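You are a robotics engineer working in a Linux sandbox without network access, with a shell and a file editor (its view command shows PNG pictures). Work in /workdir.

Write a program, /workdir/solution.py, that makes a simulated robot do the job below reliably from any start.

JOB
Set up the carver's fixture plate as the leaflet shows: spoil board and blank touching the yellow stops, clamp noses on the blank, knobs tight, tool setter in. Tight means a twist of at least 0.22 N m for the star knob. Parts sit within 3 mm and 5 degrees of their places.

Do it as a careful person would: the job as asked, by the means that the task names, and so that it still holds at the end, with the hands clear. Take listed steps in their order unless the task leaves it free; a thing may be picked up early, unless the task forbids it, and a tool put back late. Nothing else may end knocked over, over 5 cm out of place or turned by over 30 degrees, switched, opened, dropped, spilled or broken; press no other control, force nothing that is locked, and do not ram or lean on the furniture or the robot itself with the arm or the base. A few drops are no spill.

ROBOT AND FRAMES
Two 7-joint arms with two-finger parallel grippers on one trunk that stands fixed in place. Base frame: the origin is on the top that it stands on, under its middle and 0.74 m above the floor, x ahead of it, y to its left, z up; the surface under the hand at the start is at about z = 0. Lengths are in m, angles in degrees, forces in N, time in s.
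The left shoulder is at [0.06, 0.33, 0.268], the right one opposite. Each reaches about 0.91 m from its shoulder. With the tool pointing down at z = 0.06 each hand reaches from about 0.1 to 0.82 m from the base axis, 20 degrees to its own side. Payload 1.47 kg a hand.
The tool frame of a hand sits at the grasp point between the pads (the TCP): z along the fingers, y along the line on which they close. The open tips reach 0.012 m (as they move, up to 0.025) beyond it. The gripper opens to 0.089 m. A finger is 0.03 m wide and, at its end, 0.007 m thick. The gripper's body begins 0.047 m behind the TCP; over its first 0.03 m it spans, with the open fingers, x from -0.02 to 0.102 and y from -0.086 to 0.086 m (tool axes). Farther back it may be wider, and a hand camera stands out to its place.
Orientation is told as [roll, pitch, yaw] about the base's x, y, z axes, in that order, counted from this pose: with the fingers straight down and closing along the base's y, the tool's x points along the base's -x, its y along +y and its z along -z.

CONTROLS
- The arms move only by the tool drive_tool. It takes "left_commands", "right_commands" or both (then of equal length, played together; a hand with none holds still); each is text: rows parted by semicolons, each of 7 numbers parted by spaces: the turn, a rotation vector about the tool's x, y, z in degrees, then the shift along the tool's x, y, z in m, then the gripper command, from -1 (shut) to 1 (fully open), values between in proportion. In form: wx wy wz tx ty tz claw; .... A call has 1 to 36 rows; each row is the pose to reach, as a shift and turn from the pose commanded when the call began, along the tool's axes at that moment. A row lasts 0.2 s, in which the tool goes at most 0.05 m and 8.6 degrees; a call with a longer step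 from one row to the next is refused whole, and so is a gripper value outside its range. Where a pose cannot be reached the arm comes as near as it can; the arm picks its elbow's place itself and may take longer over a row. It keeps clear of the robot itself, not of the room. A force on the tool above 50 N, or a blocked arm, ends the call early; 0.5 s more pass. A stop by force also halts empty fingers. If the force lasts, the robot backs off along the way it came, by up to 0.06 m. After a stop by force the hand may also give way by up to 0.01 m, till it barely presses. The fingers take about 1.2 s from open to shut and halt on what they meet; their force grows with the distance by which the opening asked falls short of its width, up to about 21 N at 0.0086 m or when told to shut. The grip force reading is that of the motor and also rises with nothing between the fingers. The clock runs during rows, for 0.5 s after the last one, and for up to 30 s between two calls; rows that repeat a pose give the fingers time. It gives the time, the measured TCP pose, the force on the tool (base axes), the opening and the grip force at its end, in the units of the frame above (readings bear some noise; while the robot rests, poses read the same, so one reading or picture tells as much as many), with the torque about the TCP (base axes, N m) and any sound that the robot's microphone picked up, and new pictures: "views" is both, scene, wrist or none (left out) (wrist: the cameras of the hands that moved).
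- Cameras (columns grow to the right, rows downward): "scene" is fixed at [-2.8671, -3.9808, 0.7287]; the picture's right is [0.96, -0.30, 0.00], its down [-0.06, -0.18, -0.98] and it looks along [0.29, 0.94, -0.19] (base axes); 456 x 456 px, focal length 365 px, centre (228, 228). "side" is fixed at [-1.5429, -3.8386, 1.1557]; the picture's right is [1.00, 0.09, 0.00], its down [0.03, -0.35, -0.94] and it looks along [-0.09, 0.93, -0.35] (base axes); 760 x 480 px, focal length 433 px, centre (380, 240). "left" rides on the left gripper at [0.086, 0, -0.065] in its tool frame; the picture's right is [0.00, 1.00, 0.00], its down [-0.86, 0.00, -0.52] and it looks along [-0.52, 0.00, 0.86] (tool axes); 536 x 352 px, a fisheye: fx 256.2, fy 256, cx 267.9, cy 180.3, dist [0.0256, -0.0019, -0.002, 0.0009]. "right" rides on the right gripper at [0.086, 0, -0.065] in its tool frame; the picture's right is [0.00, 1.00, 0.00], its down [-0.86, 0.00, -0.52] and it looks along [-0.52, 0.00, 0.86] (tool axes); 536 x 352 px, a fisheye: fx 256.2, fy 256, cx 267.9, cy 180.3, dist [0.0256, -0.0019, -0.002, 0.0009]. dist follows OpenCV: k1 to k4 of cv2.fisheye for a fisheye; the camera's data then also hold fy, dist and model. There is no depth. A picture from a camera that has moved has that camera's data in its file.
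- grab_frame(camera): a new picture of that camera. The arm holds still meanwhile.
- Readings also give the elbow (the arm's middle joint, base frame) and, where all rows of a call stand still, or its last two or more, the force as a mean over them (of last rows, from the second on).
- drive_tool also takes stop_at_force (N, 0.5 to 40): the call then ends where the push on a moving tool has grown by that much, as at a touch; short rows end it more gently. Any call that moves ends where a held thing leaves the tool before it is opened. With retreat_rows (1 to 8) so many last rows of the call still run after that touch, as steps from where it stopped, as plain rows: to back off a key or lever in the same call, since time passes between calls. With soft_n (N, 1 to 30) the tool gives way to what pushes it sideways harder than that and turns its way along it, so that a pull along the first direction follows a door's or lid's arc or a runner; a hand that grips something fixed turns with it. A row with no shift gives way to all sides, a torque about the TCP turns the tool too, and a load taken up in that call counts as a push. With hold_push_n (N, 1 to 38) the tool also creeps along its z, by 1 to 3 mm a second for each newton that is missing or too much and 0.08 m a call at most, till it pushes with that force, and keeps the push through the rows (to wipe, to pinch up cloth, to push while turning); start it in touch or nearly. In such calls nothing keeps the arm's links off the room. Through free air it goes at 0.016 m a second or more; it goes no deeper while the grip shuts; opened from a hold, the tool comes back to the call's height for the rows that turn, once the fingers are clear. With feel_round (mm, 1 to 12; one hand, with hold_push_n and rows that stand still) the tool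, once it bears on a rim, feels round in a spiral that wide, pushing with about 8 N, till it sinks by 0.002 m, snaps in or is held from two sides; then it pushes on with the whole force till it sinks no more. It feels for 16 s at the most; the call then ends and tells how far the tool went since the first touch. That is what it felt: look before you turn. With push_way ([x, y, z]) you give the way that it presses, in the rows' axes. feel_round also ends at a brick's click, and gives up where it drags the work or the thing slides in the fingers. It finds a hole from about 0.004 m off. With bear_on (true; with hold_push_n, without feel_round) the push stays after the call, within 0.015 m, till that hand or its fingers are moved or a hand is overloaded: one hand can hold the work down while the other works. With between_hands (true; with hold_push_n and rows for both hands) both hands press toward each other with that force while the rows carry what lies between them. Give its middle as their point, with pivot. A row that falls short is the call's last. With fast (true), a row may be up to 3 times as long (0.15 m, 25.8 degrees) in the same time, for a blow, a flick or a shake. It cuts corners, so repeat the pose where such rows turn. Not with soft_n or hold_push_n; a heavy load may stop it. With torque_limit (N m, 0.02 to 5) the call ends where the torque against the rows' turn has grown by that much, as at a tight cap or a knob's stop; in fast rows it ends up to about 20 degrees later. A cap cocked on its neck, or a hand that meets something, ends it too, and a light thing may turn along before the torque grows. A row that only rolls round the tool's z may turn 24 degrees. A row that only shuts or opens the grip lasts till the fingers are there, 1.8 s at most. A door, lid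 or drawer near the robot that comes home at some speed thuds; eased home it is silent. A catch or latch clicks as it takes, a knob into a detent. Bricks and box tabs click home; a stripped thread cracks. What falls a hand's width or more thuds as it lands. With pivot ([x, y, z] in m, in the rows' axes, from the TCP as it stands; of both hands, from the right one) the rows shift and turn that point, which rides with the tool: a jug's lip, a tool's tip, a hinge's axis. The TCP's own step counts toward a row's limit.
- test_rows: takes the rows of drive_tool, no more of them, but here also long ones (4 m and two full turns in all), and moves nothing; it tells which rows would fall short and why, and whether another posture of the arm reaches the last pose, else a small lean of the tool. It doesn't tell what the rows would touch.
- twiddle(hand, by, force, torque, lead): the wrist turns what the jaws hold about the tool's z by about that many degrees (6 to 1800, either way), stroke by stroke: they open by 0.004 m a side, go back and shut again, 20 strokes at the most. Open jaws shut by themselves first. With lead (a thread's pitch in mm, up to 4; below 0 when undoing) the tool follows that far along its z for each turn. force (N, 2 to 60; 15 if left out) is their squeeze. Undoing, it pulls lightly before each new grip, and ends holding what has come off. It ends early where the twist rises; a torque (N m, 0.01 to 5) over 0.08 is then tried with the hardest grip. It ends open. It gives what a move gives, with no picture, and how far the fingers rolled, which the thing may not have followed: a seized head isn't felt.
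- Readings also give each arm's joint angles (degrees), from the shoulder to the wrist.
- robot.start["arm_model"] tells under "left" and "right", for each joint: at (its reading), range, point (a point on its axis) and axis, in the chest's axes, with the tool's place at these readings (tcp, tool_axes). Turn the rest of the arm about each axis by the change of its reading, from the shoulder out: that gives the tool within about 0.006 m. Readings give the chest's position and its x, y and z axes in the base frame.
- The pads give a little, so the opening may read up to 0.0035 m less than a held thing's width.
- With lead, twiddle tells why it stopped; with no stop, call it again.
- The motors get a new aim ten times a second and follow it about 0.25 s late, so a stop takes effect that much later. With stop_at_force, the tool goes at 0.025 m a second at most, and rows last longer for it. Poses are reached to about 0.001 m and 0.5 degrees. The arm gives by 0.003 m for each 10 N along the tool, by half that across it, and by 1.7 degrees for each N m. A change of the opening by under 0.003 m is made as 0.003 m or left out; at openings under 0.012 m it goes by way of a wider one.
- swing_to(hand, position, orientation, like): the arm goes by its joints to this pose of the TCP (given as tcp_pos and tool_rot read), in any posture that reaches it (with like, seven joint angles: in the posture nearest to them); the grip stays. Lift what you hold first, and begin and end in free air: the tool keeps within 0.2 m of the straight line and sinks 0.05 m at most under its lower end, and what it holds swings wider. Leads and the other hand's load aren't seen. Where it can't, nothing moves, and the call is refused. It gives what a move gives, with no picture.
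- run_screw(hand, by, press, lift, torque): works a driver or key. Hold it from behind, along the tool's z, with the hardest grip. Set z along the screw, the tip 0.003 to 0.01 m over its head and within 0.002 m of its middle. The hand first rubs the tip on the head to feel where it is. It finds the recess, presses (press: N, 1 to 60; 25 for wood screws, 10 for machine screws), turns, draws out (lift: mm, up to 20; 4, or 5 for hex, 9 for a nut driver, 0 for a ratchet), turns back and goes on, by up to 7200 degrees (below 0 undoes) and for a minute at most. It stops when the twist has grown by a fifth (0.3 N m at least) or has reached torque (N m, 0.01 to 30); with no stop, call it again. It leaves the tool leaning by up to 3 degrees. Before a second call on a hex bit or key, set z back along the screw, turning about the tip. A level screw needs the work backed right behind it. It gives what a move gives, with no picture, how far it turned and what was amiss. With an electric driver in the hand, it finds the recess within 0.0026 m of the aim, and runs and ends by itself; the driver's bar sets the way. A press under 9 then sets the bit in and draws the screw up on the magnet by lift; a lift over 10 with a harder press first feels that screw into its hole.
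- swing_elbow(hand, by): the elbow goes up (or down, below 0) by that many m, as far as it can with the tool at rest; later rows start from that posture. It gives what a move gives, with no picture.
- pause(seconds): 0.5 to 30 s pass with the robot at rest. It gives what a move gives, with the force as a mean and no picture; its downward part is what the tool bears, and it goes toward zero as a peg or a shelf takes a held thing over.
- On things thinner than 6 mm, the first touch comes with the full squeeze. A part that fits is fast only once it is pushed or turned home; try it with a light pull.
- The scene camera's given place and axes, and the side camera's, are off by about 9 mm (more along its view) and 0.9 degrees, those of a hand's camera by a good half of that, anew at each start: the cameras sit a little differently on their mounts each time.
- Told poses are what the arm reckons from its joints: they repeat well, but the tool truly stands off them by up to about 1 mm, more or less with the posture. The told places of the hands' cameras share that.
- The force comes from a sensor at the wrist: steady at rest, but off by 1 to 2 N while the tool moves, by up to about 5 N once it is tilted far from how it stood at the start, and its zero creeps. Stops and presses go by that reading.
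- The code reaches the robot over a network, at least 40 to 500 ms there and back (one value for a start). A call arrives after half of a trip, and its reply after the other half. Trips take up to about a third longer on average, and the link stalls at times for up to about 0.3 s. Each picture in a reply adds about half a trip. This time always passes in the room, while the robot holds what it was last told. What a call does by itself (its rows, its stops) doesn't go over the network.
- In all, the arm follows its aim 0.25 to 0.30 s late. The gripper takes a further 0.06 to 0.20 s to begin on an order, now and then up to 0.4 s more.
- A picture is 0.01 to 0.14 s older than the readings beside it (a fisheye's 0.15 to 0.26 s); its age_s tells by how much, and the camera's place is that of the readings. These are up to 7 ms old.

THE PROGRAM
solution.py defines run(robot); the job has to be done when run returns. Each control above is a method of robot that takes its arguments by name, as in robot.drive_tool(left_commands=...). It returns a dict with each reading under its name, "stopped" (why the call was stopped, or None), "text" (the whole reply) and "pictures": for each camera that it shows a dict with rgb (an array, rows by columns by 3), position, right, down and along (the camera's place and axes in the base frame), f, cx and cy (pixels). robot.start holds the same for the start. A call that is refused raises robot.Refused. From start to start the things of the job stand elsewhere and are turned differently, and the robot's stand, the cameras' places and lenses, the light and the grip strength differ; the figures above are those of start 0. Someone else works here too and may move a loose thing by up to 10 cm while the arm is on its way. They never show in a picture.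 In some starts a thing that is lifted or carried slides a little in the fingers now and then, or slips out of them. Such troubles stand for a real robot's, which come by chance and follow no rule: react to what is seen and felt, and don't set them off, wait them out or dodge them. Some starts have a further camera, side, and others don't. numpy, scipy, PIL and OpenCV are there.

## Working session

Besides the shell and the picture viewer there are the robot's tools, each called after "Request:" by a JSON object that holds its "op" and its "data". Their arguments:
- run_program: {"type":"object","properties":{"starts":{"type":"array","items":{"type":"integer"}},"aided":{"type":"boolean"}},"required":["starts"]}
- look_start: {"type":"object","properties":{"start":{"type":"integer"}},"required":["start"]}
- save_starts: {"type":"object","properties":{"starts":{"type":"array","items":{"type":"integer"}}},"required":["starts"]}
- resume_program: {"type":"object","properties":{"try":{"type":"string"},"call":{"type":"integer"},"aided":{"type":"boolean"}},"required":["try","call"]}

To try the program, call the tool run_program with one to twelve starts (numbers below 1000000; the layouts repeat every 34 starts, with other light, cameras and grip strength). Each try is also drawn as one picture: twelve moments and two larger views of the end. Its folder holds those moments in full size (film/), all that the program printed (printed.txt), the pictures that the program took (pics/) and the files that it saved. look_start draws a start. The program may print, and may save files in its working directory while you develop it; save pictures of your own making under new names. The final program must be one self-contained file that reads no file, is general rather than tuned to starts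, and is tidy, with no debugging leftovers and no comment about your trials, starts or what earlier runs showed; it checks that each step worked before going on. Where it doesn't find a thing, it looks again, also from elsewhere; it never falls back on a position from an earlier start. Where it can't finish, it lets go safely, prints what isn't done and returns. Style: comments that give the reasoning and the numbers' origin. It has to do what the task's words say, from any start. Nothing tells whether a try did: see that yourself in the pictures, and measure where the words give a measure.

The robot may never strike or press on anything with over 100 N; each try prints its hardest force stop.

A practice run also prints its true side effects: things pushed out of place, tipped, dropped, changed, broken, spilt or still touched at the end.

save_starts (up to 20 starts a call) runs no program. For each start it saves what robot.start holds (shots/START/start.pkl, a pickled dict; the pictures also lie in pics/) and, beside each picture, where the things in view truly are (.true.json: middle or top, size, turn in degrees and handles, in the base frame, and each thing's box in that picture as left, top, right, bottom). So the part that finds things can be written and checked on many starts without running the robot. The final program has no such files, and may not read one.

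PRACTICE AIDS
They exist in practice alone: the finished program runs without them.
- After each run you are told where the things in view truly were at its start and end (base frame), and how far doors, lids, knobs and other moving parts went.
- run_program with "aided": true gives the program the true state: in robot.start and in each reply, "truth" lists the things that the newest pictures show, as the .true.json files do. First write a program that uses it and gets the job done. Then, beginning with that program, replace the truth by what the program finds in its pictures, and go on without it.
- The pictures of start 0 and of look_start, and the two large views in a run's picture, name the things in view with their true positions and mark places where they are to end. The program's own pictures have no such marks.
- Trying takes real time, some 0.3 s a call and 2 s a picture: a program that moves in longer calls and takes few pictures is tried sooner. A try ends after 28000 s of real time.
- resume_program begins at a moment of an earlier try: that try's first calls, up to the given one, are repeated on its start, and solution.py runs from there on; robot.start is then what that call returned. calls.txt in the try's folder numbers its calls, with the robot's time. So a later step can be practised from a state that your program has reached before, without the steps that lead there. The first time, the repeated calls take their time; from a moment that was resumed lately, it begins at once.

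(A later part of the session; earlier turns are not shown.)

```bash
cd /workdir && export OMP_NUM_THREADS=1 && python3 endg.py '062_*' v/e.png && cat src/f_job.py
```

```text
# ------------------------------------------------------------------------------- handling a part

# A push that counts as a touch: the force reading is off by up to 2 N while the tool moves.
TOUCH = 4.5
# At rest the reading is steady, and this push will do: both boards slide under 1.5 N.
SNUG = 2
# A push that counts as running into something on a way that should be free.
BUMP = 8
# Near a touch each row goes 1 mm: a stop acts 0.25 s late and the arm gives 0.3 mm for each N.
CREEP = 0.001
# How far a part may be off the planned grip, along and about the tool's axes: just gripped, it
# still stands at the height at which it was seen; once lifted it can slide any way along the pads.
GRIPPED = np.array([0.003, 0.0003, 0.0002, 0.005, 0.01, 0.005])
FIRM = np.array([0.0002, 0.0003, 0.0002, 0.005, 0.005, 0.005])
SLIDING = np.array([0.001, 0.0003, 0.004, 0.005, 0.1, 0.005])


class Handler:
    """Picks parts up, carries them and sets them down, with whichever arm the plan names.

    part is the one being worked on. Grasps are planned as if a knob were round; spun is the turn
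    about its axis from that to where its lobes really are.
    """

    def __init__(self, bench):
        self.bench = bench
        self.part = self.grasp = self.spun = None

    @property
    def arm(self):
        return self.bench.arm

    @property
    def holding(self):
        return self.part is not None and self.part.held is not None

    def descend(self, tool, above, slant=0):
        """Come down to a little above a tool pose, ready to stop at anything in the way."""
        arm, target = self.arm, shift(above * Z) @ tool
        bend = target @ shift(-slant * Z)
        over = shift(max(arm.T[2, 3] - bend[2, 3], 0) * Z) @ bend
        if not arm.can_drive([over, bend, tool, bend, over]):
            raise Trouble("the arm cannot come down there")
        arm.slant = slant
        rows = line(arm.T, over, 0.01) + line(over, bend, 0.005) + line(bend, target, 0.005) * bool(slant)
        if arm.drive(rows, stop_at_force=BUMP):
            raise Trouble("the hand met something on its way down")
        if norm((arm.T - target)[:3, 3]) > 0.003:
            raise Trouble("the arm fell short on its way down")

    def lower(self, tool, above, below):
        """Creep down through a tool pose until something is felt; tells how far above it that was."""
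        self.arm.move(shift(-below * Z) @ tool, CREEP, shift(above * Z) @ tool, stop_at_force=TOUCH)
        return self.arm.T[2, 3] - tool[2, 3]

    def hold(self, held):
        self.part.held, self.part.T = held, self.arm.T @ held
        self.grasp = self.grasp._replace(held=held)
        self.arm.load = apply(held, self.part.shape.corners)

    def in_hand(self, view, held, leeway, searches=(6, 4, 3, 3)):
        """The held part's pose in the tool frame as a view has it, and the misfit.

        Any change of colour counts as an edge: the hand's shadow and the glare alter the part's own.
        """
        T, misfit = fit(self.part.shape, view.tool @ held @ self.spun, [view], leeway, view.tool[:3, :3], searches, ANY)
        return inv(view.tool) @ T @ inv(self.spun), misfit

    def pick(self, part, way, grasp):
        arm, self.part, self.grasp, self.spun = self.arm, part, grasp, inv(way.tool @ grasp.held) @ part.T
        self.descend(way.tool, 0.008, way.slant)
        part.views = []
        arm.move(way.tool, 2 * CREEP, shift(0.008 * Z) @ way.tool, stop_at_force=BUMP)
        if arm.T[2, 3] > way.tool[2, 3] + 0.0025:
            raise Trouble("the fingers met something beside it")
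        # The pads centre the part between them; along them it stays where it was.
        expected = shift((inv(arm.T) @ way.tool)[:3, 3] * (1, 0, 1)) @ grasp.held
        arm.set_opening(0)
        # The pads give by up to 3.5 mm, and a knob is 3 mm wider over two opposite lobes.
        if not -0.0045 < arm.opening - grasp.width < 0.0035:
            raise Trouble("the fingers did not close on it")
        view = self.bench.showing(part, arm.T @ expected, arm.picture())
        # A pose well off the expected one has to suit the edges clearly better.
        fits = [self.in_hand(view, shift(x * X) @ expected, GRIPPED) for x in (0, -0.012, -0.006, 0.006, 0.012)]
        held, misfit = min(fits, key=lambda result: result[1] + CLEARLY * (norm((result[0] - expected)[:3, 3]) > 0.004))
        seen, coloured = view.agreement(part.shape, arm.T @ held)
        dev("grip", part.shape.name, arm.side, "tilt", round(angle(way.tool[:3, 2], -Z)), "open", arm.opening, "at", part.middle, "fit", (held - expected)[:3, 3] * 1000, misfit, seen, coloured, "q", np.degrees(arm.q).round().astype(int).tolist())
        dev("   way up", misfit, self.in_hand(view, expected @ CLAMP.reversed, GRIPPED)[1] - misfit, part.T[2, :3], TRUE(part)) if part.shape is CLAMP else None
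        # Rolled over onto its back a clamp looks much the same; only this picture is close enough to tell.
        if part.shape is CLAMP and self.in_hand(view, expected @ CLAMP.reversed, GRIPPED)[1] < misfit - CLEARLY / 3:
            part.T = part.T @ CLAMP.reversed
            raise Trouble("it lies the other way up")
        # In deep shade between the fingers, little of the part's colour is left.
        if seen < 0.2:
            held = expected
        elif coloured < 0.15 or (misfit > 0.7 and seen > 0.6) or norm((held - expected)[:3, 3]) > 0.005:
            raise Trouble("it does not sit in the fingers as planned")
        part.picked.append(part.T)
        # The sighting before the grip and the one in it are about equally good.
        self.hold(blend(expected, held, 0.5 * (misfit < 0.5)))
        if arm.move(shift(LIFT_OFF * Z) @ arm.T, 0.005, stop_at_force=2 * BUMP):
            self.let_go()
        if not self.holding or arm.rise():
            raise Trouble("it did not come up with the hand")

    def has_slid(self):
        """Take up a new pose in the fingers if it suits the newest picture clearly better."""
        if self.arm.opening < self.grasp.width - 0.006:
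            raise Trouble("it has slipped out of the fingers")
        view = self.arm.view()
        as_before = self.in_hand(view, self.part.held, FIRM, (3, 3))[1]
        starts = [shift([x, 0, z]) @ self.part.held for x, z in ((0, 0), (0, 0.003), (0, 0.006), (0, 0.01), (0.003, 0))]
        held, misfit = min((self.in_hand(view, start, SLIDING) for start in starts), key=lambda result: result[1])
        dev("in hand", (held - self.part.held)[:3, 3] * 1000, np.degrees(rotation_between(self.part.held, held))[1], as_before, misfit, "SLID" * int(misfit < as_before - 0.12))
        if misfit > as_before - CLEARLY:
            return False
        self.hold(held)
        return True

    def carry(self, goals, square=False):
        """Bring the held part over the handiest goal; returns that goal and the view from there."""
        for _ in range(3):
            way = plan_delivery(self.arm, self.part.shape, self.grasp, goals,
                                self.bench.relief(without=self.part), square)
            if way is None:
                raise Trouble("there is no room to set it down as it is held")
            goal = way.tool @ self.part.held
            self.bench.send(self.arm, way.posture)
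            view = self.bench.look()
            if not self.has_slid():
                return goal, view
        raise Trouble("it keeps sliding in the fingers")

    def let_go(self, slack=0.004):
        part = self.part
        part.T = self.arm.T @ part.held
        self.arm.set_opening(self.grasp.width + 2 * slack)
        part.held, self.arm.load, part.views = None, NO_LOAD, []

    def leave(self):
        if self.arm.rise():
            raise Trouble("the hand caught on something as it rose")

    def lay_by(self):
        """Set the held part down on a bare spot, as nearly upright as the grip allows.

        If it has turned in the fingers, it may have to come down askew or just as it hangs.
        """
        arm, part, bench = self.arm, self.part, self.bench
        self.leave()
        askew = [[turn(inv(part.held)[:3, 1], a) for a in (lean, -lean)] for lean in (5, 15, 30)]
        upright, *others = attitudes(part.shape, part.picked[-1])
        for turns in (upright, askew[0], *others, *askew[1:], [TOOL_DOWN @ part.held]):
            goals = lay_bys(bench, part, turns)
            if plan_delivery(arm, part.shape, self.grasp, goals, bench.relief(without=part)):
                break
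        tool = self.carry(goals)[0] @ inv(part.held)
        self.descend(tool, 0.006)
        self.lower(tool, 0.006, 0.006)
        # A steep board needs room to topple between the fingers.
        self.let_go(0.016 if part.shape in BOARDS and part.lean > 45 else 0.006)
        self.leave()
        bench.digest(bench.look(), part)

    def slide(self, part, way, move, by_top):
        """Slide a part along with the shut fingertips, pressing on its top or pushing it from behind."""
        arm = way.arm
        self.bench.send(arm, way.posture, 0)
        self.descend(way.tool, 0.004 * by_top)
        part.views = []
        if not by_top:
            arm.move(shift(move) @ arm.T, 0.003, stop_at_force=BUMP)
            part.T = shift((arm.T - way.tool)[:3, 3] * (1, 1, 0) - RUN_UP * unit(move)) @ part.T
            # The tips may have got under its side.
            arm.move(shift(-0.01 * unit(move)) @ arm.T)
        elif self.lower(way.tool, 0.004, 0.004) > -0.0035:
            # The pressure needs a second to build up.
            arm.drive([arm.T] * 5 + line(arm.T, shift(move) @ arm.T, 0.004), hold_push_n=TOUCH)
            part.T = shift(move) @ part.T
        self.leave()

    def recover(self):
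        """After a mishap: put down what is still held, get clear, and look at what lies below."""
        arm, part = self.arm, self.part
        if part is not None and part.shape in BOARDS and part.picked and part.place is None:
            self.bench.dropped.add(part.shape)
        if self.holding and arm.opening > self.grasp.width - 0.006:
            return self.lay_by()
        if self.holding:
            self.bench.parts.remove(part)
            part.held, arm.load = None, NO_LOAD
        if arm.opening > arm.aim + 0.003:
            arm.set_opening(arm.opening + 0.008)
        self.leave()
        arm.set_opening(max(arm.aim, 0.04))
        self.bench.digest(self.bench.look(), part)


# --------------------------------------------------------------------------------------- the job

Step = collections.namedtuple("Step", "shape place")
# The leaflet's steps in their order, each part with its pose in the plate's frame.
STEPS = ([Step(STOP, shift([*xy, -SPIGOT])) for xy in STOP_HOLES]
         + [Step(SPOIL, turn(Z, 90)), Step(BLANK, shift(SPOIL.height * Z) @ turn(Z, 90))]
         + [Step(POST, shift([*xy, -SPIGOT])) for xy in POST_HOLES]
         + [Step(CLAMP, shift([*xy, STACK]) @ turn(Z, 180 * (xy[0] > 0)) @ shift(-CLAMP_HOLE)) for xy in STUDS]
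         + [Step(KNOB, shift([*xy, STACK + CLAMP.height])) for xy in STUDS]
         + [Step(SETTER, shift([*POCKET, -POCKET_DEPTH]))])
# How far above its place a part first meets the rim of its hole or the tip of its stud.
ENTRY = {**SUNK, CLAMP: STUD_HEIGHT - STACK, KNOB: STUD_HEIGHT - STACK - CLAMP.height}
# Offsets to try where a part does not go in: rings no further apart than the fits are loose.
SEARCH = [r * turn(Z, a)[:3, 0]
          for r, spacing in ((0, 360), (0.0012, 60), (0.0024, 36)) for a in range(0, 360, spacing)]
# The studs' pitch in mm, and a twist with a good margin over the 0.22 N m that counts as tight.
PITCH, TIGHT = 1.25, 0.3


class Job(Handler):
    def __init__(self, robot):
        super().__init__(Bench(robot))
        self.fitted = [None] * len(STEPS)

    def open_steps(self):
        return [n for n, part in enumerate(self.fitted) if part is None or part.place is None]

    def work(self):
        """Do the first open step until none is left; a step opens again if its part is disturbed."""
        self.bench.get_bearings()
        self.bench.survey()
        tries, upset = collections.Counter(), False
        while self.open_steps():
            n = self.open_steps()[0]
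            tries[n] += 1
            if tries[n] > 20:
                raise Trouble(f"the {STEPS[n].shape.name} could not be put in its place")
            try:
                if upset:
                    self.recover()
                    upset = False
                self.attempt(n, tries[n] % 3 == 0)
                for arm in self.bench.arms if n not in self.open_steps() else ():
                    arm.shunned.clear()
            except Trouble as trouble:
                print(f"{STEPS[n].shape.name}: {trouble}.")
                # Whatever the cause, another posture is worth trying next.
                self.arm.shunned.append(self.arm.tried)
                upset = True

    def attempt(self, n, afresh):
        """A board that lies nearly in its place is only pushed home, unless that has failed twice."""
        step = STEPS[n]
        for part in self.bench.loose(step.shape) if step.shape in BOARDS and not afresh else ():
            off = cdist(apply(part.T, step.shape.corners), apply(self.bench.plate @ step.place, step.shape.corners))
            if off.min(1).max() < 0.012:
                self.part = part
                return self.finish(n)
        return self.seat(n) if self.fetch(step) else self.lay_by()

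    def goals(self, step):
        spin = ROUND if step.shape is KNOB else step.shape.spin
        # A board is set down 3 mm short of the stops and then pushed up to them.
        place = shift(-0.003 * (X + Y) * (step.shape in BOARDS)) @ step.place
        return [self.bench.plate @ place @ turn(Z, a) for a in range(0, 360, spin)]

    def choose(self, step):
        """The next move as (part, way, grasp, whether it ends in the step's place).

        A part that cannot go there in one move is first stood on a bare spot; one that cannot
        be picked at all has its neighbours cleared away.
        """
        bench = self.bench
        footprint = apply(bench.plate @ step.place, step.shape.corners)
        parts = sorted(bench.loose(step.shape),
                       key=lambda part: (not bench.on_plate(part.middle), part is not self.part,
                                         part.lean > 30, part.misfit > 0.4))
        if not parts:
            raise Trouble("none is to be seen")
        intruders = [part for part in bench.movable()
                     if beyond(footprint, apply(part.T, part.shape.skin)).min() < 0.004]
        gaps = {part: beyond(np.vstack(part.bodies), apply(parts[0].T, step.shape.skin)).min()
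                for part in bench.movable() if part not in parts}
        neighbours = sorted((part for part in gaps if gaps[part] < 0.06), key=gaps.get)
        for twist, in_the_way in ((PLAIN_TWIST, []), (np.inf, neighbours)):
            for part in parts:
                if not bench.lying_on(part) and not set(intruders) - {part}:
                    flat = step.shape in BOARDS and part.lean < 10
                    plan = plan_move(bench, part, self.goals(step), twist, square=step.shape is KNOB, anyhow=flat)
                    if plan:
                        return part, *plan, True
            for part in [*intruders, *bench.lying_on(parts[0]), *parts, *in_the_way]:
                for turns in attitudes(part.shape, part.T):
                    plan = (not bench.lying_on(part)
                            and plan_move(bench, part, lay_bys(bench, part, turns), twist, anyhow=True))
                    if plan:
                        return part, *plan, False
        self.part = parts[0]
        plan = self.part.certain and plan_slide(bench, self.part)
        if plan:
            dev("slide", self.part.middle, plan[1], plan[2], plan[0].arm.side, plan[0].tool[:3, 2], np.degrees(plan[0].posture).round().tolist())
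            self.slide(self.part, *plan)
        bench.inspect(self.part)
        raise Trouble("it had to be slid into the open" if plan else "no hand can get at it")

    def fetch(self, step):
        """Pick up the part that has to move next; tells whether it can go straight to its place."""
        bench = self.bench
        if not bench.loose(step.shape):
            bench.survey([step.shape], [] if self.part is None else [self.part.middle])
        looked_at, inspected = None, []
        for _ in range(8):
            self.part, way, grasp, direct = self.choose(step)
            # Someone may move things while the arm is on its way, so the last look is from close by.
            to_go = way.tool @ shift(-way.slant * Z) - self.arm.T
            ready = looked_at is self.part and way.arm is self.arm and norm(to_go[:2, 3]) < 0.03
            bench.send(way.arm, way.posture, way.opening)
            if ready:
                self.pick(self.part, way, grasp)
                return direct
            bench.digest(bench.look(), self.part)
            if self.part in bench.parts and not self.part.certain and self.part not in inspected:
                bench.inspect(self.part)
                inspected.append(self.part)
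            if self.part not in bench.parts:
                raise Trouble("it is no longer where it was")
            looked_at = self.part
        raise Trouble("it does not stay in one place")

    def seat(self, n):
        bench, part, step = self.bench, self.part, STEPS[n]
        goal, view = self.carry(self.goals(step), part.shape is KNOB)
        plate = plate_seen_from(view, bench.plate, goal[:3, 3])
        dev("plate", (plate - bench.plate)[:3, 3] * 1000)
        tool = plate @ inv(bench.plate) @ goal @ inv(part.held)
        if part.shape in BOARDS:
            self.lay_board(tool)
        elif part.shape is KNOB:
            self.screw_down(tool)
        else:
            self.insert(tool, ENTRY[part.shape])
        self.leave()
        self.finish(n)

    def finish(self, n):
        part, place = self.part, STEPS[n].place
        if part.shape in BOARDS:
            self.push_home(part, place)
        self.fitted[n], part.place, part.T = part, place, self.bench.plate @ place
        self.bench.dropped.discard(part.shape)
        self.check(part)

    def insert(self, tool, entry):
        """Feel a pin or the setter into its hole, or a clamp over its stud."""
        self.descend(tool, entry + 0.004)
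        for offset in SEARCH:
            aim = shift(offset) @ tool
            height = self.lower(aim, entry + 0.002, 0.003)
            dev("insert", offset * 1000, (self.arm.T - tool)[:3, 3] * 1000, self.arm.force)
            if height < entry / 2:
                return self.let_go()
            self.arm.move(shift((entry + 0.003) * Z) @ aim)
        raise Trouble("it does not go in")

    def lay_board(self, tool):
        self.descend(tool, 0.005)
        height = self.lower(tool, 0.005, 0.004)
        dev("board", (self.arm.T - tool)[:3, 3] * 1000)
        if height > 0.003:
            raise Trouble("it does not come down flat")
        self.let_go()

    def push_home(self, board, place):
        """Push lengthwise, then across with the fingers apart to square the board, until a look shows it home.

        Only the very last push is firm: a board that slides along a stop under load may jump off it.
        """
        for allowed in (PLAY, 1.5 * PLAY, 2 * PLAY):
            self.push_boards(Y, 0)
            self.push_boards(X, 0.03, firmly=board.shape is BLANK)
            board.T = self.bench.plate @ place
            gap, lean = self.bench.against_stops(board, self.fitted[:len(STOP_HOLES)])
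            dev("against", gap * 1000, lean)
            if lean > 3.5:
                raise Trouble("it leans a stop over")
            if gap < allowed:
                return
        raise Trouble("it does not stay against the stops")

    def push_boards(self, direction, opening, firmly=False):
        """Push the boards up to the stops with the fingers' edges; firmly: until the stops push back.

        The stops sit loose in their holes, and a blank that stands 1 mm proud of the spoil board
        leans them over by 6 degrees. So the edges span both boards, with the tips a little ahead.
        """
        bench = self.bench
        home = apply(STEPS[3].place, SPOIL.corners) @ direction
        now = [apply(inv(bench.plate) @ part.T, part.shape.corners) @ direction for part in bench.parts
               if part.shape in BOARDS and bench.on_plate(part.middle)]
        gap = home.min() - np.min([home, *now]) + 0.006
        edge = (bench.plate @ shift((home.min() + PLAY / 2 - gap) * direction + 0.006 * Z)
                @ turn(np.cross(direction, Z), 3))
        spot = tip_reach(opening) * Z - FINGER_WIDTH / 2 * direction
        tools = [edge @ tool_pose(spot, angle(X, direction) + flip) for flip in (0, 180)]
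        options = itertools.chain(*ways(bench.arms, tools, [opening] * 2, bench.relief(), [0]))
        way = min(options, key=lambda way: way.cost + (way.arm is not self.arm), default=None)
        if way is None:
            raise Trouble("there is no room to push it up to the stops")
        arm, along = way.arm, bench.plate[:3, :3] @ direction
        bench.send(arm, way.posture, way.opening)
        self.descend(way.tool, 0)
        idle = arm.feel(0 * along)

        def short():
            return gap + (way.tool - arm.T)[:3, 3] @ along

        arm.move(shift(short() * along) @ arm.T, CREEP, stop_at_force=TOUCH)
        # A stop by force comes late, at some 10 N, so the rest is felt in small steps.
        met = False
        for _ in range(15):
            if not met and (firmly or short() > PLAY / 2):
                met = (idle - arm.feel(0.3 * CREEP * along)) @ along > SNUG
        home = short() < 2 * PLAY and (met or not firmly)
        dev("push", direction, short() * 1000, gap * 1000, met)
        arm.move(shift(-0.006 * along) @ arm.T)
        self.leave()
        if not home:
            raise Trouble("it does not meet the stops")

    def screw_down(self, tool):
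        arm, entry = self.arm, ENTRY[KNOB]
        self.descend(tool, entry + 0.004)
        height = self.lower(tool, entry + 0.004, 0.003 - entry)
        dev("knob on stud", (arm.T - tool)[:3, 3] * 1000, arm.force)
        if abs(height - entry) > 0.0025:
            raise Trouble("it does not meet the stud's tip")
        rolled, travel = 0, 360e3 * entry / PITCH
        while rolled < 1.5 * travel:
            stopped = arm.call("twiddle", hand=arm.side, by=900, lead=PITCH, torque=TIGHT)
            rolled += arm.reply["fingers rolled"]
            dev("twiddle", (arm.T - tool)[:3, 3] * 1000, rolled, stopped, np.degrees(arm.q).round().astype(int).tolist())
            # One rise of the twist may be a jolt; it counts when a fresh grip meets it again at once.
            if stopped and arm.reply["fingers rolled"] < 15:
                break
        self.let_go()
        if "torque asked" not in (stopped or ""):
            raise Trouble("it does not get tight")
        if rolled < 0.85 * travel:
            raise Trouble("it got tight before it was down on the clamp")

    def check(self, newest):
        """Look over the fitted parts; one that two views show astray counts as loose again.

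        The newest needs more views that show it right than astray; for the others one will do.
        """
        bench = self.bench
        if self.arm.aim < 0.04:
            self.arm.set_opening(0.04)
        views = [bench.look()]
        # A knob that has got tight on its stud can be nowhere else.
        for part in [part for part in self.fitted
                     if part is not None and part.place is not None and part.shape is not KNOB]:
            verdicts = collections.Counter()
            for looks in range(5):
                if looks:
                    views.append(bench.look_at(part.middle, 0.2, unlike=views[-2:]))
                astray, T = bench.astray(part, views[-1])
                verdicts[astray] += 1
                if verdicts[True] == 2:
                    print(f"The {part.shape.name} is not in its place.")
                    part.place, part.T = None, T
                    break
                cleared = verdicts[False] > verdicts[True] if part is newest else verdicts[False] or not verdicts[True]
                if cleared:
                    break
        bench.digest(views[-1])

    def stand_down(self):
        """Put down what is still held, take both hands clear, and tell what is left undone."""
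        for action in [self.recover] * 2 * bool(self.open_steps()) + [arm.retire for arm in self.bench.arms]:
            try:
                action()
            except Trouble as trouble:
                print(f"While standing down: {trouble}.")
        undone = [STEPS[n].shape.name for n in self.open_steps()]
        print("Not done: " + ", ".join(undone) + "." if undone else "The fixture is set up.")


def run(robot):
    job = Job(robot)
    try:
        job.work()
    except Trouble as trouble:
        print(f"Giving up: {trouble}.")
    job.stand_down()
```

View /workdir/v/e.png

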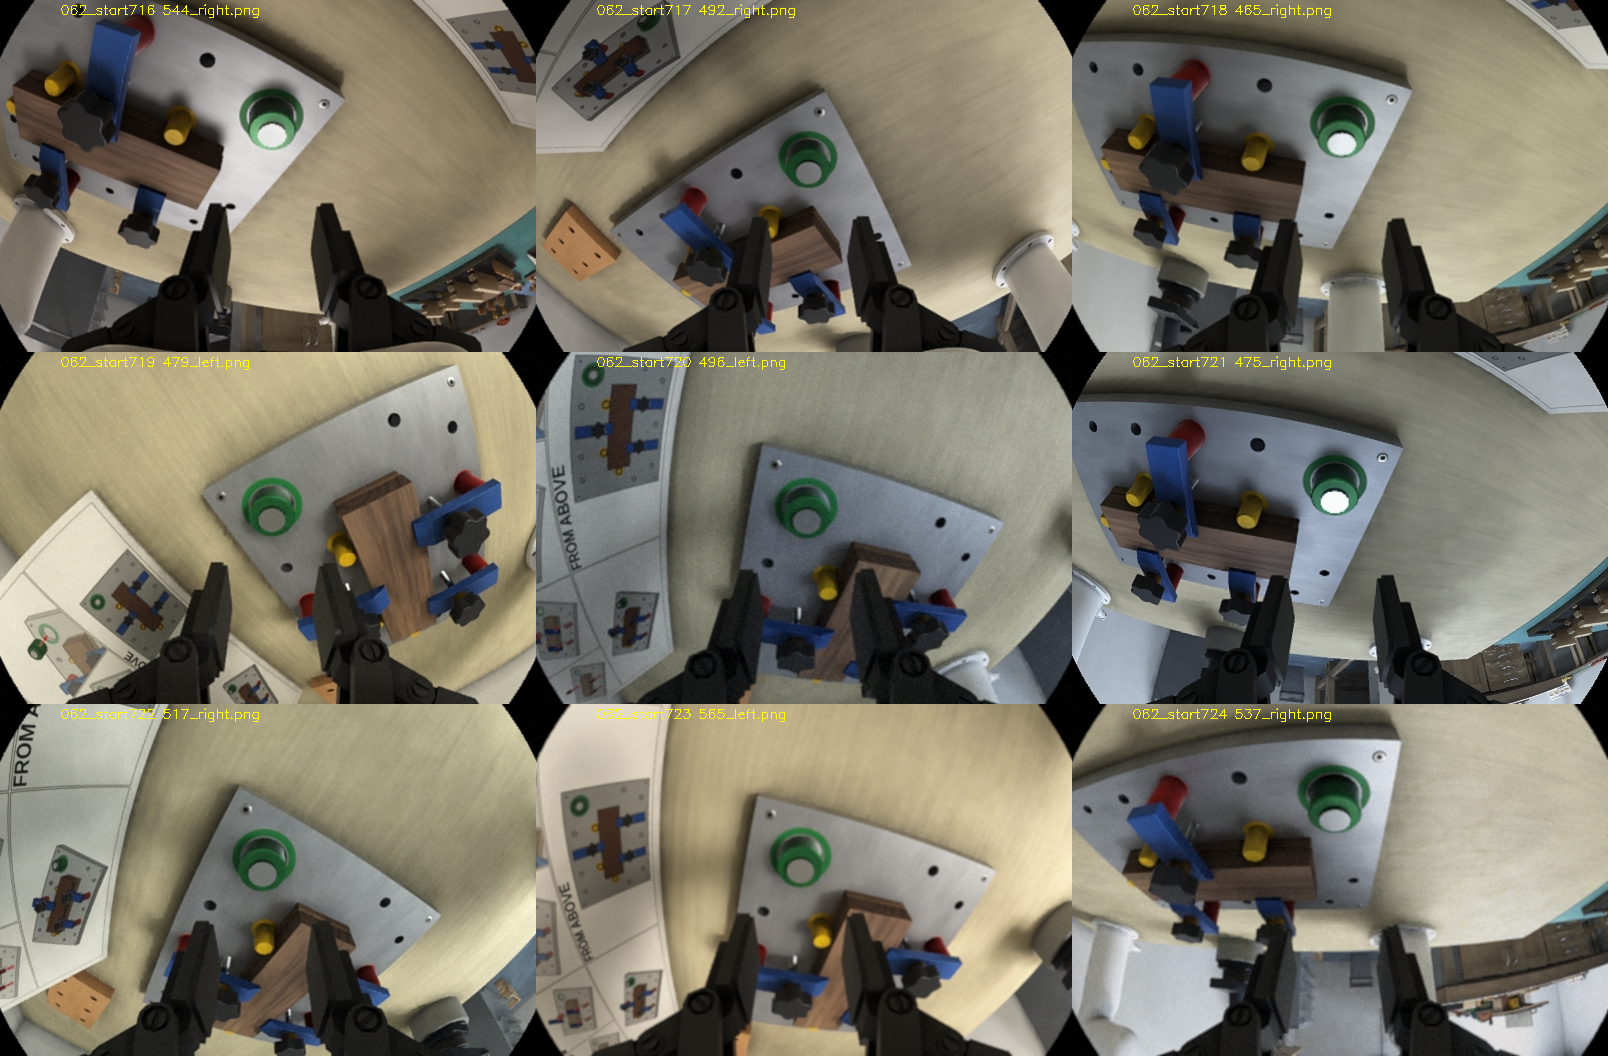

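```bash
cd /workdir && ls runs/062_start723 && grep -n -i -E "stop" runs/062_start723/calls.txt | grep -v stop_at | head -20; sed -n 1,5p runs/062_start723/calls.txt | cut -c1-300; wc -l runs/062_start723/calls.txt; cat pf.py
```

```text
calls.txt
film
film.png
pics
printed.txt
solution.py
1 3.9 s swing_to
2 6.5 s swing_to
3 7.7 s drive_tool
4 12.7 s swing_to
5 13.9 s drive_tool
504 runs/062_start723/calls.txt
# python3 pf.py run first last [step]: saved pics of a clean run
import sys,glob,cv2,numpy as np,os
r,a,b=sys.argv[1],int(sys.argv[2]),int(sys.argv[3]);st=int(sys.argv[4]) if len(sys.argv)>4 else 1
ps=[p for p in sorted(glob.glob(f'runs/{r}/pics/*.png'),key=lambda p:int(os.path.basename(p).split('_')[0])) if a<=int(os.path.basename(p).split('_')[0])<=b][::st]
ims=[]
for p in ps[:20]:
    i=cv2.resize(cv2.imread(p)[::-1,::-1],(400,263));cv2.putText(i,os.path.basename(p)[:-4],(4,14),0,.5,(0,255,255),1);ims.append(i)
while len(ims)%4: ims.append(np.zeros_like(ims[0]))
cv2.imwrite('v/p.png',np.vstack([np.hstack(ims[k:k+4]) for k in range(0,len(ims),4)]))
print(len(ps))
```

```bash
cd /workdir && cat src/c_motion.py
```

```text
# --------------------------------------------------------------------------------------- moving

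# Apart from the leaflet, the highest thing is a knob set on its stud's tip, at 0.086 m.
CLUTTER = 0.09
HOVER = CLUTTER + 0.015
# A part is first lifted this far straight up, which frees a pin from its hole.
LIFT_OFF = 0.015
# Air to leave round the arm's links, which settle up to 0.01 m off the planned posture, and round
# the hand and the robot's own parts, whose places are known better. On its way it takes more.
AIR, CLOSE_AIR, WAY_AIR = 0.016, 0.006, 0.028
# How much of that air may be gone once the arm has settled.
SETTLING = 0.0055
# swing_to wants this much more than drive_tool toward the mast and the other arm.
SWING_AIR = 0.01
# The robot's own guard zones have their margin built in; rows may still land 1 mm off.
GUARD_AIR = 0.002
# Joint travel left unused: elbow and wrist never pass through straight, where the arm's way is
# hard to foresee, and near the last joint's limit drive_tool would swing the elbow out instead.
JOINT_RESERVE = np.radians([(8, 8), (8, 8), (8, 8), (35, 6), (6, 6), (103, 35), (22, 22)])
# With the upper arm twisted further than this (radians), swing_to often finds no way on.
PLAIN_TWIST = 1.5
# An idle arm waits folded high over its own shoulder, where the other can pass under it.
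REST = np.radians([0, -30, 0, 70, 0, 125, 0])
# A joint's weight in the length of a way: the first ones move the most.
JOINT_WEIGHTS = np.array([1, 1, 0.8, 0.8, 0.5, 0.5, 0.3])
# The right arm's links as balls, sized from the other hand's pictures; the left is its mirror image.
# Each is (joint that carries it, x, y, z from the shoulder with all joints at zero, radius).
LINK_BALLS = np.array([
    (0, 0, 0, 0, 0.066), (1, 0, 0.073, 0, 0.062), (1, 0, 0.073, 0.06, 0.06), (1, 0, 0.071, 0.113, 0.06),
    (1, 0, 0, 0.13, 0.057), (2, 0, 0, 0.19, 0.056), (2, 0.005, 0.012, 0.255, 0.057), (2, 0.052, 0.035, 0.293, 0.057),
    (3, 0.052, -0.02, 0.293, 0.056), (3, 0.052, -0.075, 0.293, 0.059), (3, 0.014, -0.075, 0.335, 0.058),
    (3, -0.025, -0.063, 0.375, 0.058), (3, -0.025, 0, 0.385, 0.056), (3, -0.025, 0, 0.44, 0.056),
    (4, -0.025, 0, 0.49, 0.055), (4, -0.025, -0.035, 0.54, 0.048), (4, -0.025, -0.054, 0.59, 0.047),
    (4, -0.025, -0.048, 0.637, 0.052), (5, -0.025, 0.016, 0.636, 0.054), (5, -0.065, 0, 0.636, 0.052),
    (6, -0.101, 0, 0.64, 0.056), (6, -0.101, 0, 0.707, 0.052)])


def hand_balls(opening):
    """The gripper and its camera as (x, y, z, radius) in the tool frame."""
    w, tip = opening / 2, tip_reach(opening)
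    pairs = [(0, w + 0.005, tip - 0.014, 0.019), (0, w + 0.012, tip - 0.046, 0.022),
             (0, min(w + 0.022, 0.06), tip - 0.08, 0.03), (0.003, 0.028, -0.075, 0.037), (0, 0.022, -0.122, 0.045)]
    single = [(-0.04, 0, -0.1, 0.03), (0.058, 0, -0.107, 0.026), (0.092, 0, -0.081, 0.029)]
    return np.array(pairs + [(x, -y, z, r) for x, y, z, r in pairs] + single)


def ball_gap(points, balls):
    """How far each point lies outside the nearest of some balls."""
    return (cdist(points.reshape(-1, 3), balls[:, :3]) - balls[:, 3]).min(1).reshape(points.shape[:-1])


def apply_each(poses, points):
    return (poses[..., :3, :3] @ points[..., None])[..., 0] + poses[..., :3, 3]


def carry(tools, points):
    """Points of the tool frame in the base frame, for each of many tool poses."""
    return points @ tools[:, :3, :3].transpose(0, 2, 1) + tools[:, None, :3, 3]


class Room:
    """What the arms keep clear of. The bench stands in a corner, with walls left and ahead.

    Until they are seen, the walls count as close and the leaflet as standing anywhere.
    """

    def __init__(self):
        self.left, self.front = 0.48, 0.66
        self.leaflet = None

    @property
    def floor(self):
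        return LEAFLET_BODY[:, 2].max() + 0.01 if self.leaflet is None else CLUTTER

    def gap(self, points):
        # The bench is 1.2 m wide; on the next one, nothing tall stands within 0.22 m of it.
        gaps = [self.left - points[..., 1], self.front - points[..., 0], points[..., 1] - self.left + 1.42]
        if self.leaflet is not None:
            local = apply(inv(self.leaflet), points)
            gaps.append((local @ LEAFLET_FACES[:, :3].T + LEAFLET_FACES[:, 3]).max(-1))
        return np.min(gaps, 0)


class Chain:
    """An arm's kinematics, for many postures (radians) at once."""

    def __init__(self, start, side):
        model = start["arm_model"][side]
        chest = pose(Rotation.from_matrix(np.transpose(start["chest axes"])).as_matrix(), start["chest position"])
        self.told = np.radians(model["at"])
        self.limits = np.radians(model["range"]) + JOINT_RESERVE * (1, -1)
        self.points = apply(chest, model["point"])
        self.axes = unit(np.array(model["axis"]) @ chest[:3, :3].T)
        self.tool = chest @ pose(Rotation.from_matrix(np.transpose(model["tool_axes"])).as_matrix(), model["tcp"])
        self.shoulder = self.points[0]
        self.column = COLUMN + (*self.shoulder[:2], 0, 0)
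        self.handed = np.sign(self.axes[0, 2])
        self.carriers = LINK_BALLS[:, 0].astype(int)
        upright = self.shoulder + LINK_BALLS[:, 1:4] * (1, self.handed, 1)
        self.middles = apply_each(inv(self.moves(np.zeros((1, 7)))[0, self.carriers]), upright)

    def moves(self, q):
        """How each link has moved from the posture for which the model was told."""
        K = np.cross(np.eye(3), self.axes[:, None])
        change = (q - self.told)[..., None, None]
        moves = np.tile(np.eye(4), (len(q), 7, 1, 1))
        moves[..., :3, :3] += np.sin(change) * K + (1 - np.cos(change)) * (K @ K)
        moves[..., :3, 3] = self.points - apply_each(moves, self.points)
        for joint in range(1, 7):
            moves[:, joint] = moves[:, joint - 1] @ moves[:, joint]
        return moves

    def forward(self, q):
        """The tool poses, and a point on and the direction of each joint's axis."""
        moves = self.moves(q)
        points = apply_each(moves, self.points)
        return moves[:, 6] @ self.tool, points, apply_each(moves, self.points + self.axes) - points

    def solve(self, targets, q):
        """The postures nearest to q that reach the targets, as drive_tool picks them, and which do."""
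        q, todo = q.copy(), np.arange(len(q))
        for _ in range(25):
            tools, points, axes = self.forward(q[todo])
            turns = Rotation.from_matrix(targets[todo, :3, :3] @ tools[:, :3, :3].transpose(0, 2, 1)).as_rotvec()
            error = np.hstack([targets[todo, :3, 3] - tools[:, :3, 3], 0.3 * turns])
            J = np.concatenate([np.cross(axes, tools[:, None, :3, 3] - points), 0.3 * axes], 2)
            step = (J @ np.linalg.solve(J.transpose(0, 2, 1) @ J + 2e-4 * np.eye(6), error[..., None]))[..., 0]
            q[todo] += step / np.maximum(1, abs(step).max(1, keepdims=True) / 0.35)
            todo = todo[abs(error).max(1) > 2e-4]
            if not len(todo):
                break
        return q, ~np.isin(np.arange(len(q)), todo)

    def postures(self, targets):
        """All postures for each target, with the number of the target that each one reaches.

        With the last joint given, the wrist's place is known; that fixes the elbow's bend, and the
        rest follows in closed form, twice for the wrist and twice again for the shoulder.
        """
        def about(axis, angles):
            return Rotation.from_rotvec(np.outer(angles, axis)).as_matrix()

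        def seen_from(R, v):
            return (v[..., None, :] @ R)[:, 0]

        (tool,), (points,), _ = self.forward(np.zeros((1, 7)))
        upper, fore, hand = np.diff([points[1], points[3], points[5], tool[:3, 3]], axis=0)
        choices = itertools.product(range(len(targets)), np.linspace(*self.limits[6], 42)[1:-1], (1, -1))
        which, q7, branch = np.array(list(choices)).T
        which, twist = which.astype(int), self.handed * Z
        R6 = targets[which, :3, :3] @ tool[:3, :3].T @ about(twist, -q7)
        wrist = targets[which, :3, 3] - R6 @ hand - self.shoulder
        bend = ((wrist ** 2).sum(1) - upper @ upper - fore @ fore) / (2 * norm(upper) * norm(fore))
        q4 = np.radians(angle(upper, fore)) + np.arccos(np.clip(bend, -1, 1))
        in4, in6 = seen_from(about(Y, q4), upper) + fore, seen_from(R6, wrist)
        lean = in4[:, 2] / np.hypot(in6[:, 0], in6[:, 2])
        q6 = np.arctan2(-in6[:, 0], in6[:, 2]) + branch * np.arccos(np.clip(lean, -1, 1))
        R5 = R6 @ about(Y, -q6)
        in5 = seen_from(R5, wrist) * np.sign(in4[:, :1])
        q5 = self.handed * np.arctan2(-in5[:, 1], in5[:, 0])
        R3 = R5 @ about(twist, -q5) @ about(Y, -q4)
        q1, q3 = self.handed * np.arctan2([R3[:, 1, 2], R3[:, 2, 1]], [R3[:, 0, 2], -R3[:, 2, 0]])
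        q = np.c_[q1, np.arccos(np.clip(R3[:, 2, 2], -1, 1)), q3, q4, q5, q6, q7]
        q = np.vstack([q, q * (1, -1, 1, 1, 1, 1, 1) + (np.pi, 0, np.pi, 0, 0, 0, 0)])
        q = (q + np.pi) % (2 * np.pi) - np.pi
        keep = np.tile((abs(bend) < 1) & (abs(lean) < 1), 2) & self.allows(q)
        return q[keep], np.tile(which, 2)[keep]

    def guard_gap(self, points):
        """How far points lie outside the zone round this arm's column that the robot keeps its hands out of.

        By test_rows it is 0.068 m in radius, and set forward by 17 mm at the foot and 7 mm higher up.
        """
        x, y, z = np.moveaxis(points - self.shoulder * (1, 1, 0), -1, 0)
        return np.hypot(x - np.where(z < 0.095, 0.017, 0.007), y) - 0.068 + np.maximum(z - 0.19, 0)

    def allows(self, q):
        """Within the joints' limits, and not wound so far that the hand must have passed behind the shoulder."""
        return ((q > self.limits[:, 0]) & (q < self.limits[:, 1])).all(1) & (abs(q[:, 0] + q[:, 2]) < np.pi)

    def balls(self, q, hand):
        """The tool poses, and the middles and radii of the links' balls followed by the hand's."""
        moves = self.moves(q)
        tools = moves[:, 6] @ self.tool
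        middles = np.concatenate([apply_each(moves[:, self.carriers], self.middles), carry(tools, hand[:, :3])], 1)
        return tools, middles, np.r_[LINK_BALLS[:, 4], hand[:, 3]]


class Arm:
    """One arm with its hand and camera.

    load: the held part's corners in the tool frame; slant: how far the hand has to back out before it can rise.
    """

    def __init__(self, robot, side, room):
        self.robot, self.side, self.room = robot, side, room
        self.chain = Chain(robot.start, side)
        self.other = None
        self.mount, self.plate = CAMERA_MOUNT, None
        self.tint = bench_tint(np.asarray(robot.start["pictures"][side]["rgb"]))
        self.aim, self.load, self.slant = FULL_OPENING, NO_LOAD, 0
        self.tried, self.shunned = self.chain.told, []
        self.trail = collections.deque(maxlen=12)
        self.dice = np.random.default_rng(0)
        self.read(robot.start)

    def read(self, reply):
        rotation = Rotation.from_euler("xyz", reply[self.side + "_tool_rot"], degrees=True).as_matrix()
        self.T = pose(rotation, reply[self.side + "_tcp_pos"]) @ TOOL_DOWN
        self.q = np.radians(reply[self.side + "_joint angles"])
        self.opening = reply[self.side + "_opening"]
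        self.force = np.array(reply[self.side + "_force"])
        self.reply = reply

    def call(self, control, **arguments):
        """Use one of the robot's controls; tells why it was stopped, if it was."""
        try:
            self.read(getattr(self.robot, control)(**arguments))
        except self.robot.Refused as refusal:
            raise Trouble(f"{control} was refused: {refusal}") from None
        return self.reply["stopped"]

    def rows(self, poses):
        """Rows count from the measured pose, so the servo's steady error cancels out."""
        steps = [inv(self.T) @ T for T in poses]
        rows = [(*Rotation.from_matrix(step[:3, :3]).as_rotvec(degrees=True), *step[:3, 3],
                 2 * self.aim / FULL_OPENING - 1) for step in steps]
        return {self.side + "_commands": "; ".join(" ".join(f"{value:.5f}" for value in row) for row in rows)}

    def foreseen(self, poses):
        """The postures in which drive_tool would go through poses, beginning with the present one."""
        return np.vstack(list(itertools.accumulate(poses, lambda q, T: self.chain.solve(T[None], q)[0],
                                                   initial=self.q[None])))

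    def can_drive(self, poses):
        """Whether the robot finds that it can reach poses, and the arm would stay clear of the room in them."""
        air = self.clearance(self.foreseen(poses), self.opening, self.load, self.other.q, aloft=False)
        return air.min() > AIR - SETTLING and "fall short" not in self.robot.test_rows(**self.rows(poses))["text"]

    def drive(self, poses, views="none", **options):
        """Go through poses, one a row."""
        for first in range(0, len(poses), 36):
            stopped = self.call("drive_tool", **self.rows(poses[first:first + 36]), views=views, **options)
            if stopped:
                return stopped
        return None

    def move(self, target, step=0.04, start=None, **options):
        """Go straight to a pose; start: where the line begins, if the tool stands a little off it."""
        return self.drive(line(self.T if start is None else start, target, step), **options)

    def feel(self, step):
        """Take a small step and tell the force on the tool once it rests.

        The pose's error is left alone: making up for it reverses joints, which jolts the tips by 2 mm.
        """
        self.drive([shift(step) @ self.T] * 4)
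        return np.array(self.reply.get(self.side + "_mean force", self.force))

    def set_opening(self, opening):
        self.aim = float(np.clip(opening, 0, FULL_OPENING))
        self.drive([self.T] * 2)

    def picture(self):
        """Two still rows first, because a picture is up to 0.26 s older than the readings."""
        self.drive([self.T] * 2, views="wrist")
        if self.side not in self.reply["pictures"]:
            self.call("grab_frame", camera=self.side)
        return self.view()

    def view(self):
        view = View(self.reply["pictures"][self.side], self.side, self.T, self.mount, self.tint)
        view.clear &= ~view.cover([apply(self.T, box(*size)) for size in hand_boxes(self.opening)[:9]], 2)
        return view

    def clearance(self, q, opening, load, other_q, aloft=True):
        """The least air round the arm in each posture; aloft: also under the hand and its load."""
        hand = hand_balls(opening)
        if len(load):
            # Five balls along the load's longest extent.
            middle = load.mean(0)
            along = np.linalg.svd(load - middle, full_matrices=False)[2][0]
            reach = (load - middle) @ along
            girth = norm(load - middle - np.outer(reach, along), axis=1).max()
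            spots = middle + np.outer(np.linspace(-1, 1, 5) * max(abs(reach).max() - girth / 2, 0), along)
            hand = np.vstack([hand, np.c_[spots, np.full(5, girth)]])
        tools, middles, radii = self.chain.balls(q, hand)
        _, theirs, their_radii = self.other.chain.balls(other_q[None], hand_balls(FULL_OPENING))
        robot = np.vstack([MAST, self.other.chain.column, np.c_[theirs[0], their_radii]])
        # Links can meet only if three or more joints lie between them.
        carriers = np.r_[self.chain.carriers, np.full(len(hand), 7)]
        near, far = np.nonzero(carriers[:, None] + 3 <= carriers)
        apart = [ball_gap(middles, robot) - radii - SWING_AIR * aloft,
                 (ball_gap(middles, self.chain.column) - radii)[:, carriers > 2],
                 norm(middles[:, near] - middles[:, far], axis=2) - radii[near] - radii[far]]
        shell = carry(tools, np.vstack([hand_shell(round(opening, 2)), load]))
        gaps = [gap + AIR - CLOSE_AIR for gap in (*apart, self.room.gap(shell))]
        gaps += [arm.chain.guard_gap(shell[:, :len(shell[0]) - len(load)]) + AIR - GUARD_AIR
                 for arm in (self, self.other)]
        gaps += [(self.room.gap(middles) - radii)[:, (carriers > 0) & (carriers < 7)],
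                 (middles[..., 2] - radii - self.room.floor + WAY_AIR)[:, (carriers > 1) & (carriers < 6)]]
        if aloft:
            gaps.append(shell[..., 2] - self.room.floor + WAY_AIR)
        return np.min([gap.reshape(len(q), -1).min(1) for gap in gaps], 0)

    def reach(self, tools, opening, load=NO_LOAD, slant=0):
        """For each tool pose, the best posture to come straight down on it from, and its cost.

        The cost is infinite where there is none. The other arm is taken to be at rest.
        slant: the length of a last stretch that runs along the fingers instead.
        """
        stages = [np.array(tools)]
        if slant:
            stages += [shift(LIFT_OFF * Z) @ stages[0] @ shift(-back * Z) for back in (0, slant)]
        lifts = np.maximum(HOVER - carry(stages[-1], np.vstack([hand_corners(opening), load]))[..., 2].min(1), 0)
        for _ in range(2):
            stages.append(stages[-1].copy())
            stages[-1][:, 2, 3] += lifts / 2
        best, costs = np.zeros((len(tools), 7)), np.full(len(tools), np.inf)
        q, which = self.chain.postures(stages[0])
        # Prefer a plain posture near the present one, not stretched, with the last joint well in range.
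        cost = (0.12 * norm((q - self.q) * JOINT_WEIGHTS, axis=1) + 0.25 * abs(q[:, 2]) + 0.25 * abs(q[:, 4])
                + 0.4 * ramp(abs(q[:, 6]), 2.0, 2.7) + 0.5 * ramp(q[:, 3], 0.9, 0.5) + (abs(q[:, 2]) > PLAIN_TWIST))
        # Each target's postures are tried from the cheapest on, four at a time.
        order = np.lexsort((cost, which))
        rank = np.arange(len(q)) - np.searchsorted(which[order], which[order])
        for batch in range(12):
            trying = order[(rank // 4 == batch) & (cost[order] < costs[which[order]])]
            posture, air = q[trying], np.full(len(trying), np.inf)
            for stage in stages:
                if len(trying):
                    posture, reached = self.chain.solve(stage[which[trying]], posture)
                    air = np.minimum(air, self.clearance(posture, opening, load, REST, aloft=stage is stages[-1]))
                    keep = reached & self.chain.allows(posture) & (air > AIR)
                    trying, posture, air = trying[keep], posture[keep], air[keep]
            # A posture in which things went wrong costs more, and is given up after the third time.
            mishaps = ramp(cdist(posture, np.reshape(self.shunned, (-1, 7))), 0.5, 0.2).sum(1)
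            totals = cost[trying] + 0.6 * ramp(air, WAY_AIR, AIR) + np.where(mishaps < 2.5, mishaps, np.inf)
            for n, above, total in zip(which[trying], posture, totals):
                if total < costs[n]:
                    best[n], costs[n] = above, total
        return best, costs

    def route(self, goal):
        """Postures that lead to the goal by straight joint moves, from a lazily checked road map."""
        def air(q):
            return self.clearance(q, self.opening, self.load, self.other.q)

        def tilt(q):
            return np.degrees(np.arccos(np.clip(-self.chain.forward(q)[0][:, 2, 2], -1, 1)))

        def free(q):
            """Near the ends, which may be tight, less air has to do."""
            needed = (at_ends - 0.003 + 0.025 * cdist(q * JOINT_WEIGHTS, nodes[:2] * JOINT_WEIGHTS)).min(1)
            return (air(q) > np.minimum(needed, WAY_AIR)) & (tilt(q) < most_tilt) & (abs(q[:, 2]) < most_twist)

        nodes, verdicts = np.array([self.q, goal]), {}
        # swing_to keeps to the posture asked for only while the tool points more or less down.
        at_ends, most_tilt = air(nodes), max(45, tilt(nodes).max() + 5)
        most_twist = max(PLAIN_TWIST, *abs(nodes[:, 2])) + 0.3
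        for spread in (None, 0, 0.25, 0.5, 0.9, 0.5):
            if spread is not None:
                q = np.linspace(self.q, goal, 7).repeat(8, 0) + self.dice.normal(0, spread, (56, 7))
                raised = self.chain.forward(q)[0]
                raised[:, 2, 3] += np.tile(np.linspace(0.02, 0.23, 8), 7)
                raised[:, :3, :3] = Rotation.from_rotvec(np.cross(Z, raised[:, :3, 2])).as_matrix() @ raised[:, :3, :3]
                # Out of an awkward posture, the way it came is the likeliest way.
                q = np.vstack([self.chain.solve(raised, q)[0], *(self.trail if spread == 0.25 else ())])
                nodes = np.vstack([nodes, q[self.chain.allows(q) & free(q)]])
            # Every further leg costs a halt; a length of zero means that there is no leg.
            lengths = cdist(nodes * JOINT_WEIGHTS, nodes * JOINT_WEIGHTS) + 0.3
            for _ in range(2 * len(nodes)):
                for leg in [leg for leg, fine in verdicts.items() if not fine]:
                    lengths[leg] = 0
                before = dijkstra(lengths, indices=0, return_predecessors=True)[1]
                way = [1]
                while way[0] > 0:
                    way.insert(0, before[way[0]])
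                if way[0] < 0:
                    break
                for a, b in zip(way, way[1:]):
                    if (a, b) not in verdicts:
                        steps = 3 + int(norm((nodes[a] - nodes[b]) * JOINT_WEIGHTS) / 0.04)
                        verdicts[a, b] = free(np.linspace(nodes[a], nodes[b], steps)).all()
                if all(verdicts[leg] for leg in zip(way, way[1:])):
                    return nodes[way[1:]]
        raise Trouble(f"the {self.side} arm finds no free way")

    def rise(self):
        """Go straight up until the hand and its load are above everything on the bench.

        If it came in aslant, or the robot's guard holds it down, it first backs out the way the fingers point.
        """
        first, self.slant = self.slant, 0
        for back in (first, 0.008, 0.016, 0.016):
            corners = np.vstack([hand_corners(self.opening), self.load])
            if apply(self.T, corners)[:, 2].min() > HOVER - 0.008:
                return None
            start = self.T @ shift(-back * Z)
            top = shift(max(HOVER - apply(start, corners)[:, 2].min(), 0) * Z) @ start
            stopped = self.drive(line(self.T, start, 0.02) * bool(back) + line(start, top, 0.025))
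            if stopped:
                return stopped
        return "it cannot rise"

    def off(self, q):
        """How far the arm stands off a posture, from the elbow on: a plumb upper arm may turn on the spot."""
        here, there = self.chain.balls(np.array([self.q, q]), hand_balls(self.opening))[1]
        return norm(here - there, axis=1)[np.flatnonzero(self.chain.carriers > 1)[0]:].max()

    def legs(self, start, end):
        """swing_to moves all joints evenly unless the tool strays 0.2 m or sinks 0.05 m; such legs are halved."""
        path = self.chain.forward(np.linspace(start, end, 15))[0][:, :3, 3]
        if (norm(path - np.linspace(path[0], path[-1], 15), axis=1).max() < 0.15
                and path[:, 2].min() > path[[0, -1], 2].min() - 0.03):
            return [end]
        return self.legs(start, (start + end) / 2) + self.legs((start + end) / 2, end)

    def swing(self, q):
        self.trail.append(self.q)
        tools = self.chain.forward(np.linspace(self.q, q, 15))[0]
        angles = Rotation.from_matrix((tools[-1] @ TOOL_DOWN)[:3, :3]).as_euler("xyz", degrees=True)
        try:
            return self.call("swing_to", hand=self.side, position=tools[-1, :3, 3].tolist(),
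                             orientation=angles.tolist(), like=np.degrees(q).tolist())
        except Trouble:
            # drive_tool can follow the same way, if the postures that it will pick are free too.
            rows = [T for a, b in zip(tools, tools[1:]) for T in line(a, b, 0.03)]
            postures = self.foreseen(rows)
            air = self.clearance(postures, self.opening, self.load, self.other.q)
            if air.min() < min(air[0] - 0.003, AIR) or not self.chain.allows(postures[-1:]):
                raise
            return self.drive(rows)

    def travel(self, goal):
        """Go to a posture above the bench's clutter; the way is planned anew if a leg ends off its posture."""
        self.tried = goal
        stopped = self.rise()
        for _ in range(4 * (not stopped and abs(goal - self.q).max() > 0.01)):
            for q in [q for leg in itertools.pairwise([self.q, *self.route(goal)]) for q in self.legs(*leg)]:
                stopped = self.swing(q)
                if stopped or self.off(q) > 0.025 or abs(self.q - q).max() > 0.3:
                    break
            if stopped or self.off(goal) < 0.025:
                break
        if stopped:
            raise Trouble(f"the {self.side} arm was stopped on its way: {stopped}")
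        if norm((self.chain.forward(goal[None])[0][0] - self.T)[:3, 3]) > 0.02:
            raise Trouble(f"the {self.side} arm does not get there")

    def retire(self):
        if abs(self.q - REST).max() > 0.15:
            self.travel(REST)


def line(start, end, step):
    """Poses from start to end, at most step and 7 degrees apart."""
    count = int(max(norm(end[:3, 3] - start[:3, 3]) / step, np.degrees(norm(rotation_between(start, end))) / 7)) + 1
    return [blend(start, end, (n + 1) / count) for n in range(count)]


class Relief:
    """The heights of things on the bench on a 1 mm grid, widened by each of several margins."""
    CORNER = np.array([-0.15, -0.85])
    MARGINS = (1, 2, 3, 5, 8, 12)

    def __init__(self, bodies):
        # Heights are stored in half millimetres.
        self.height = np.zeros((1700, 1000), np.uint8)
        for corners in sorted(bodies, key=lambda corners: corners[:, 2].max()):
            rim = cv2.convexHull(np.round((corners[:, :2] - self.CORNER) * 8000).astype(np.int32))
            cv2.fillConvexPoly(self.height, rim, min(round(corners[:, 2].max() * 2000), 255), shift=3)
        self.widened = np.stack([cv2.dilate(self.height, disc(margin)) for margin in self.MARGINS], 2)

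    def cells(self, points):
        cells = np.clip(np.round((points[..., :2] - self.CORNER) * 1000).astype(int), 0, (999, 1699))
        return cells[..., 1], cells[..., 0]

    def margin(self, points):
        """The widest margin (m) with which points can come straight down to where they are."""
        points = points[points[:, 2] < CLUTTER + 0.005]
        fits = (self.widened[self.cells(points)] / 2000 + 0.0008 < points[:, 2:]).all(0)
        return max(np.compress(fits, self.MARGINS), default=0) / 1000
```

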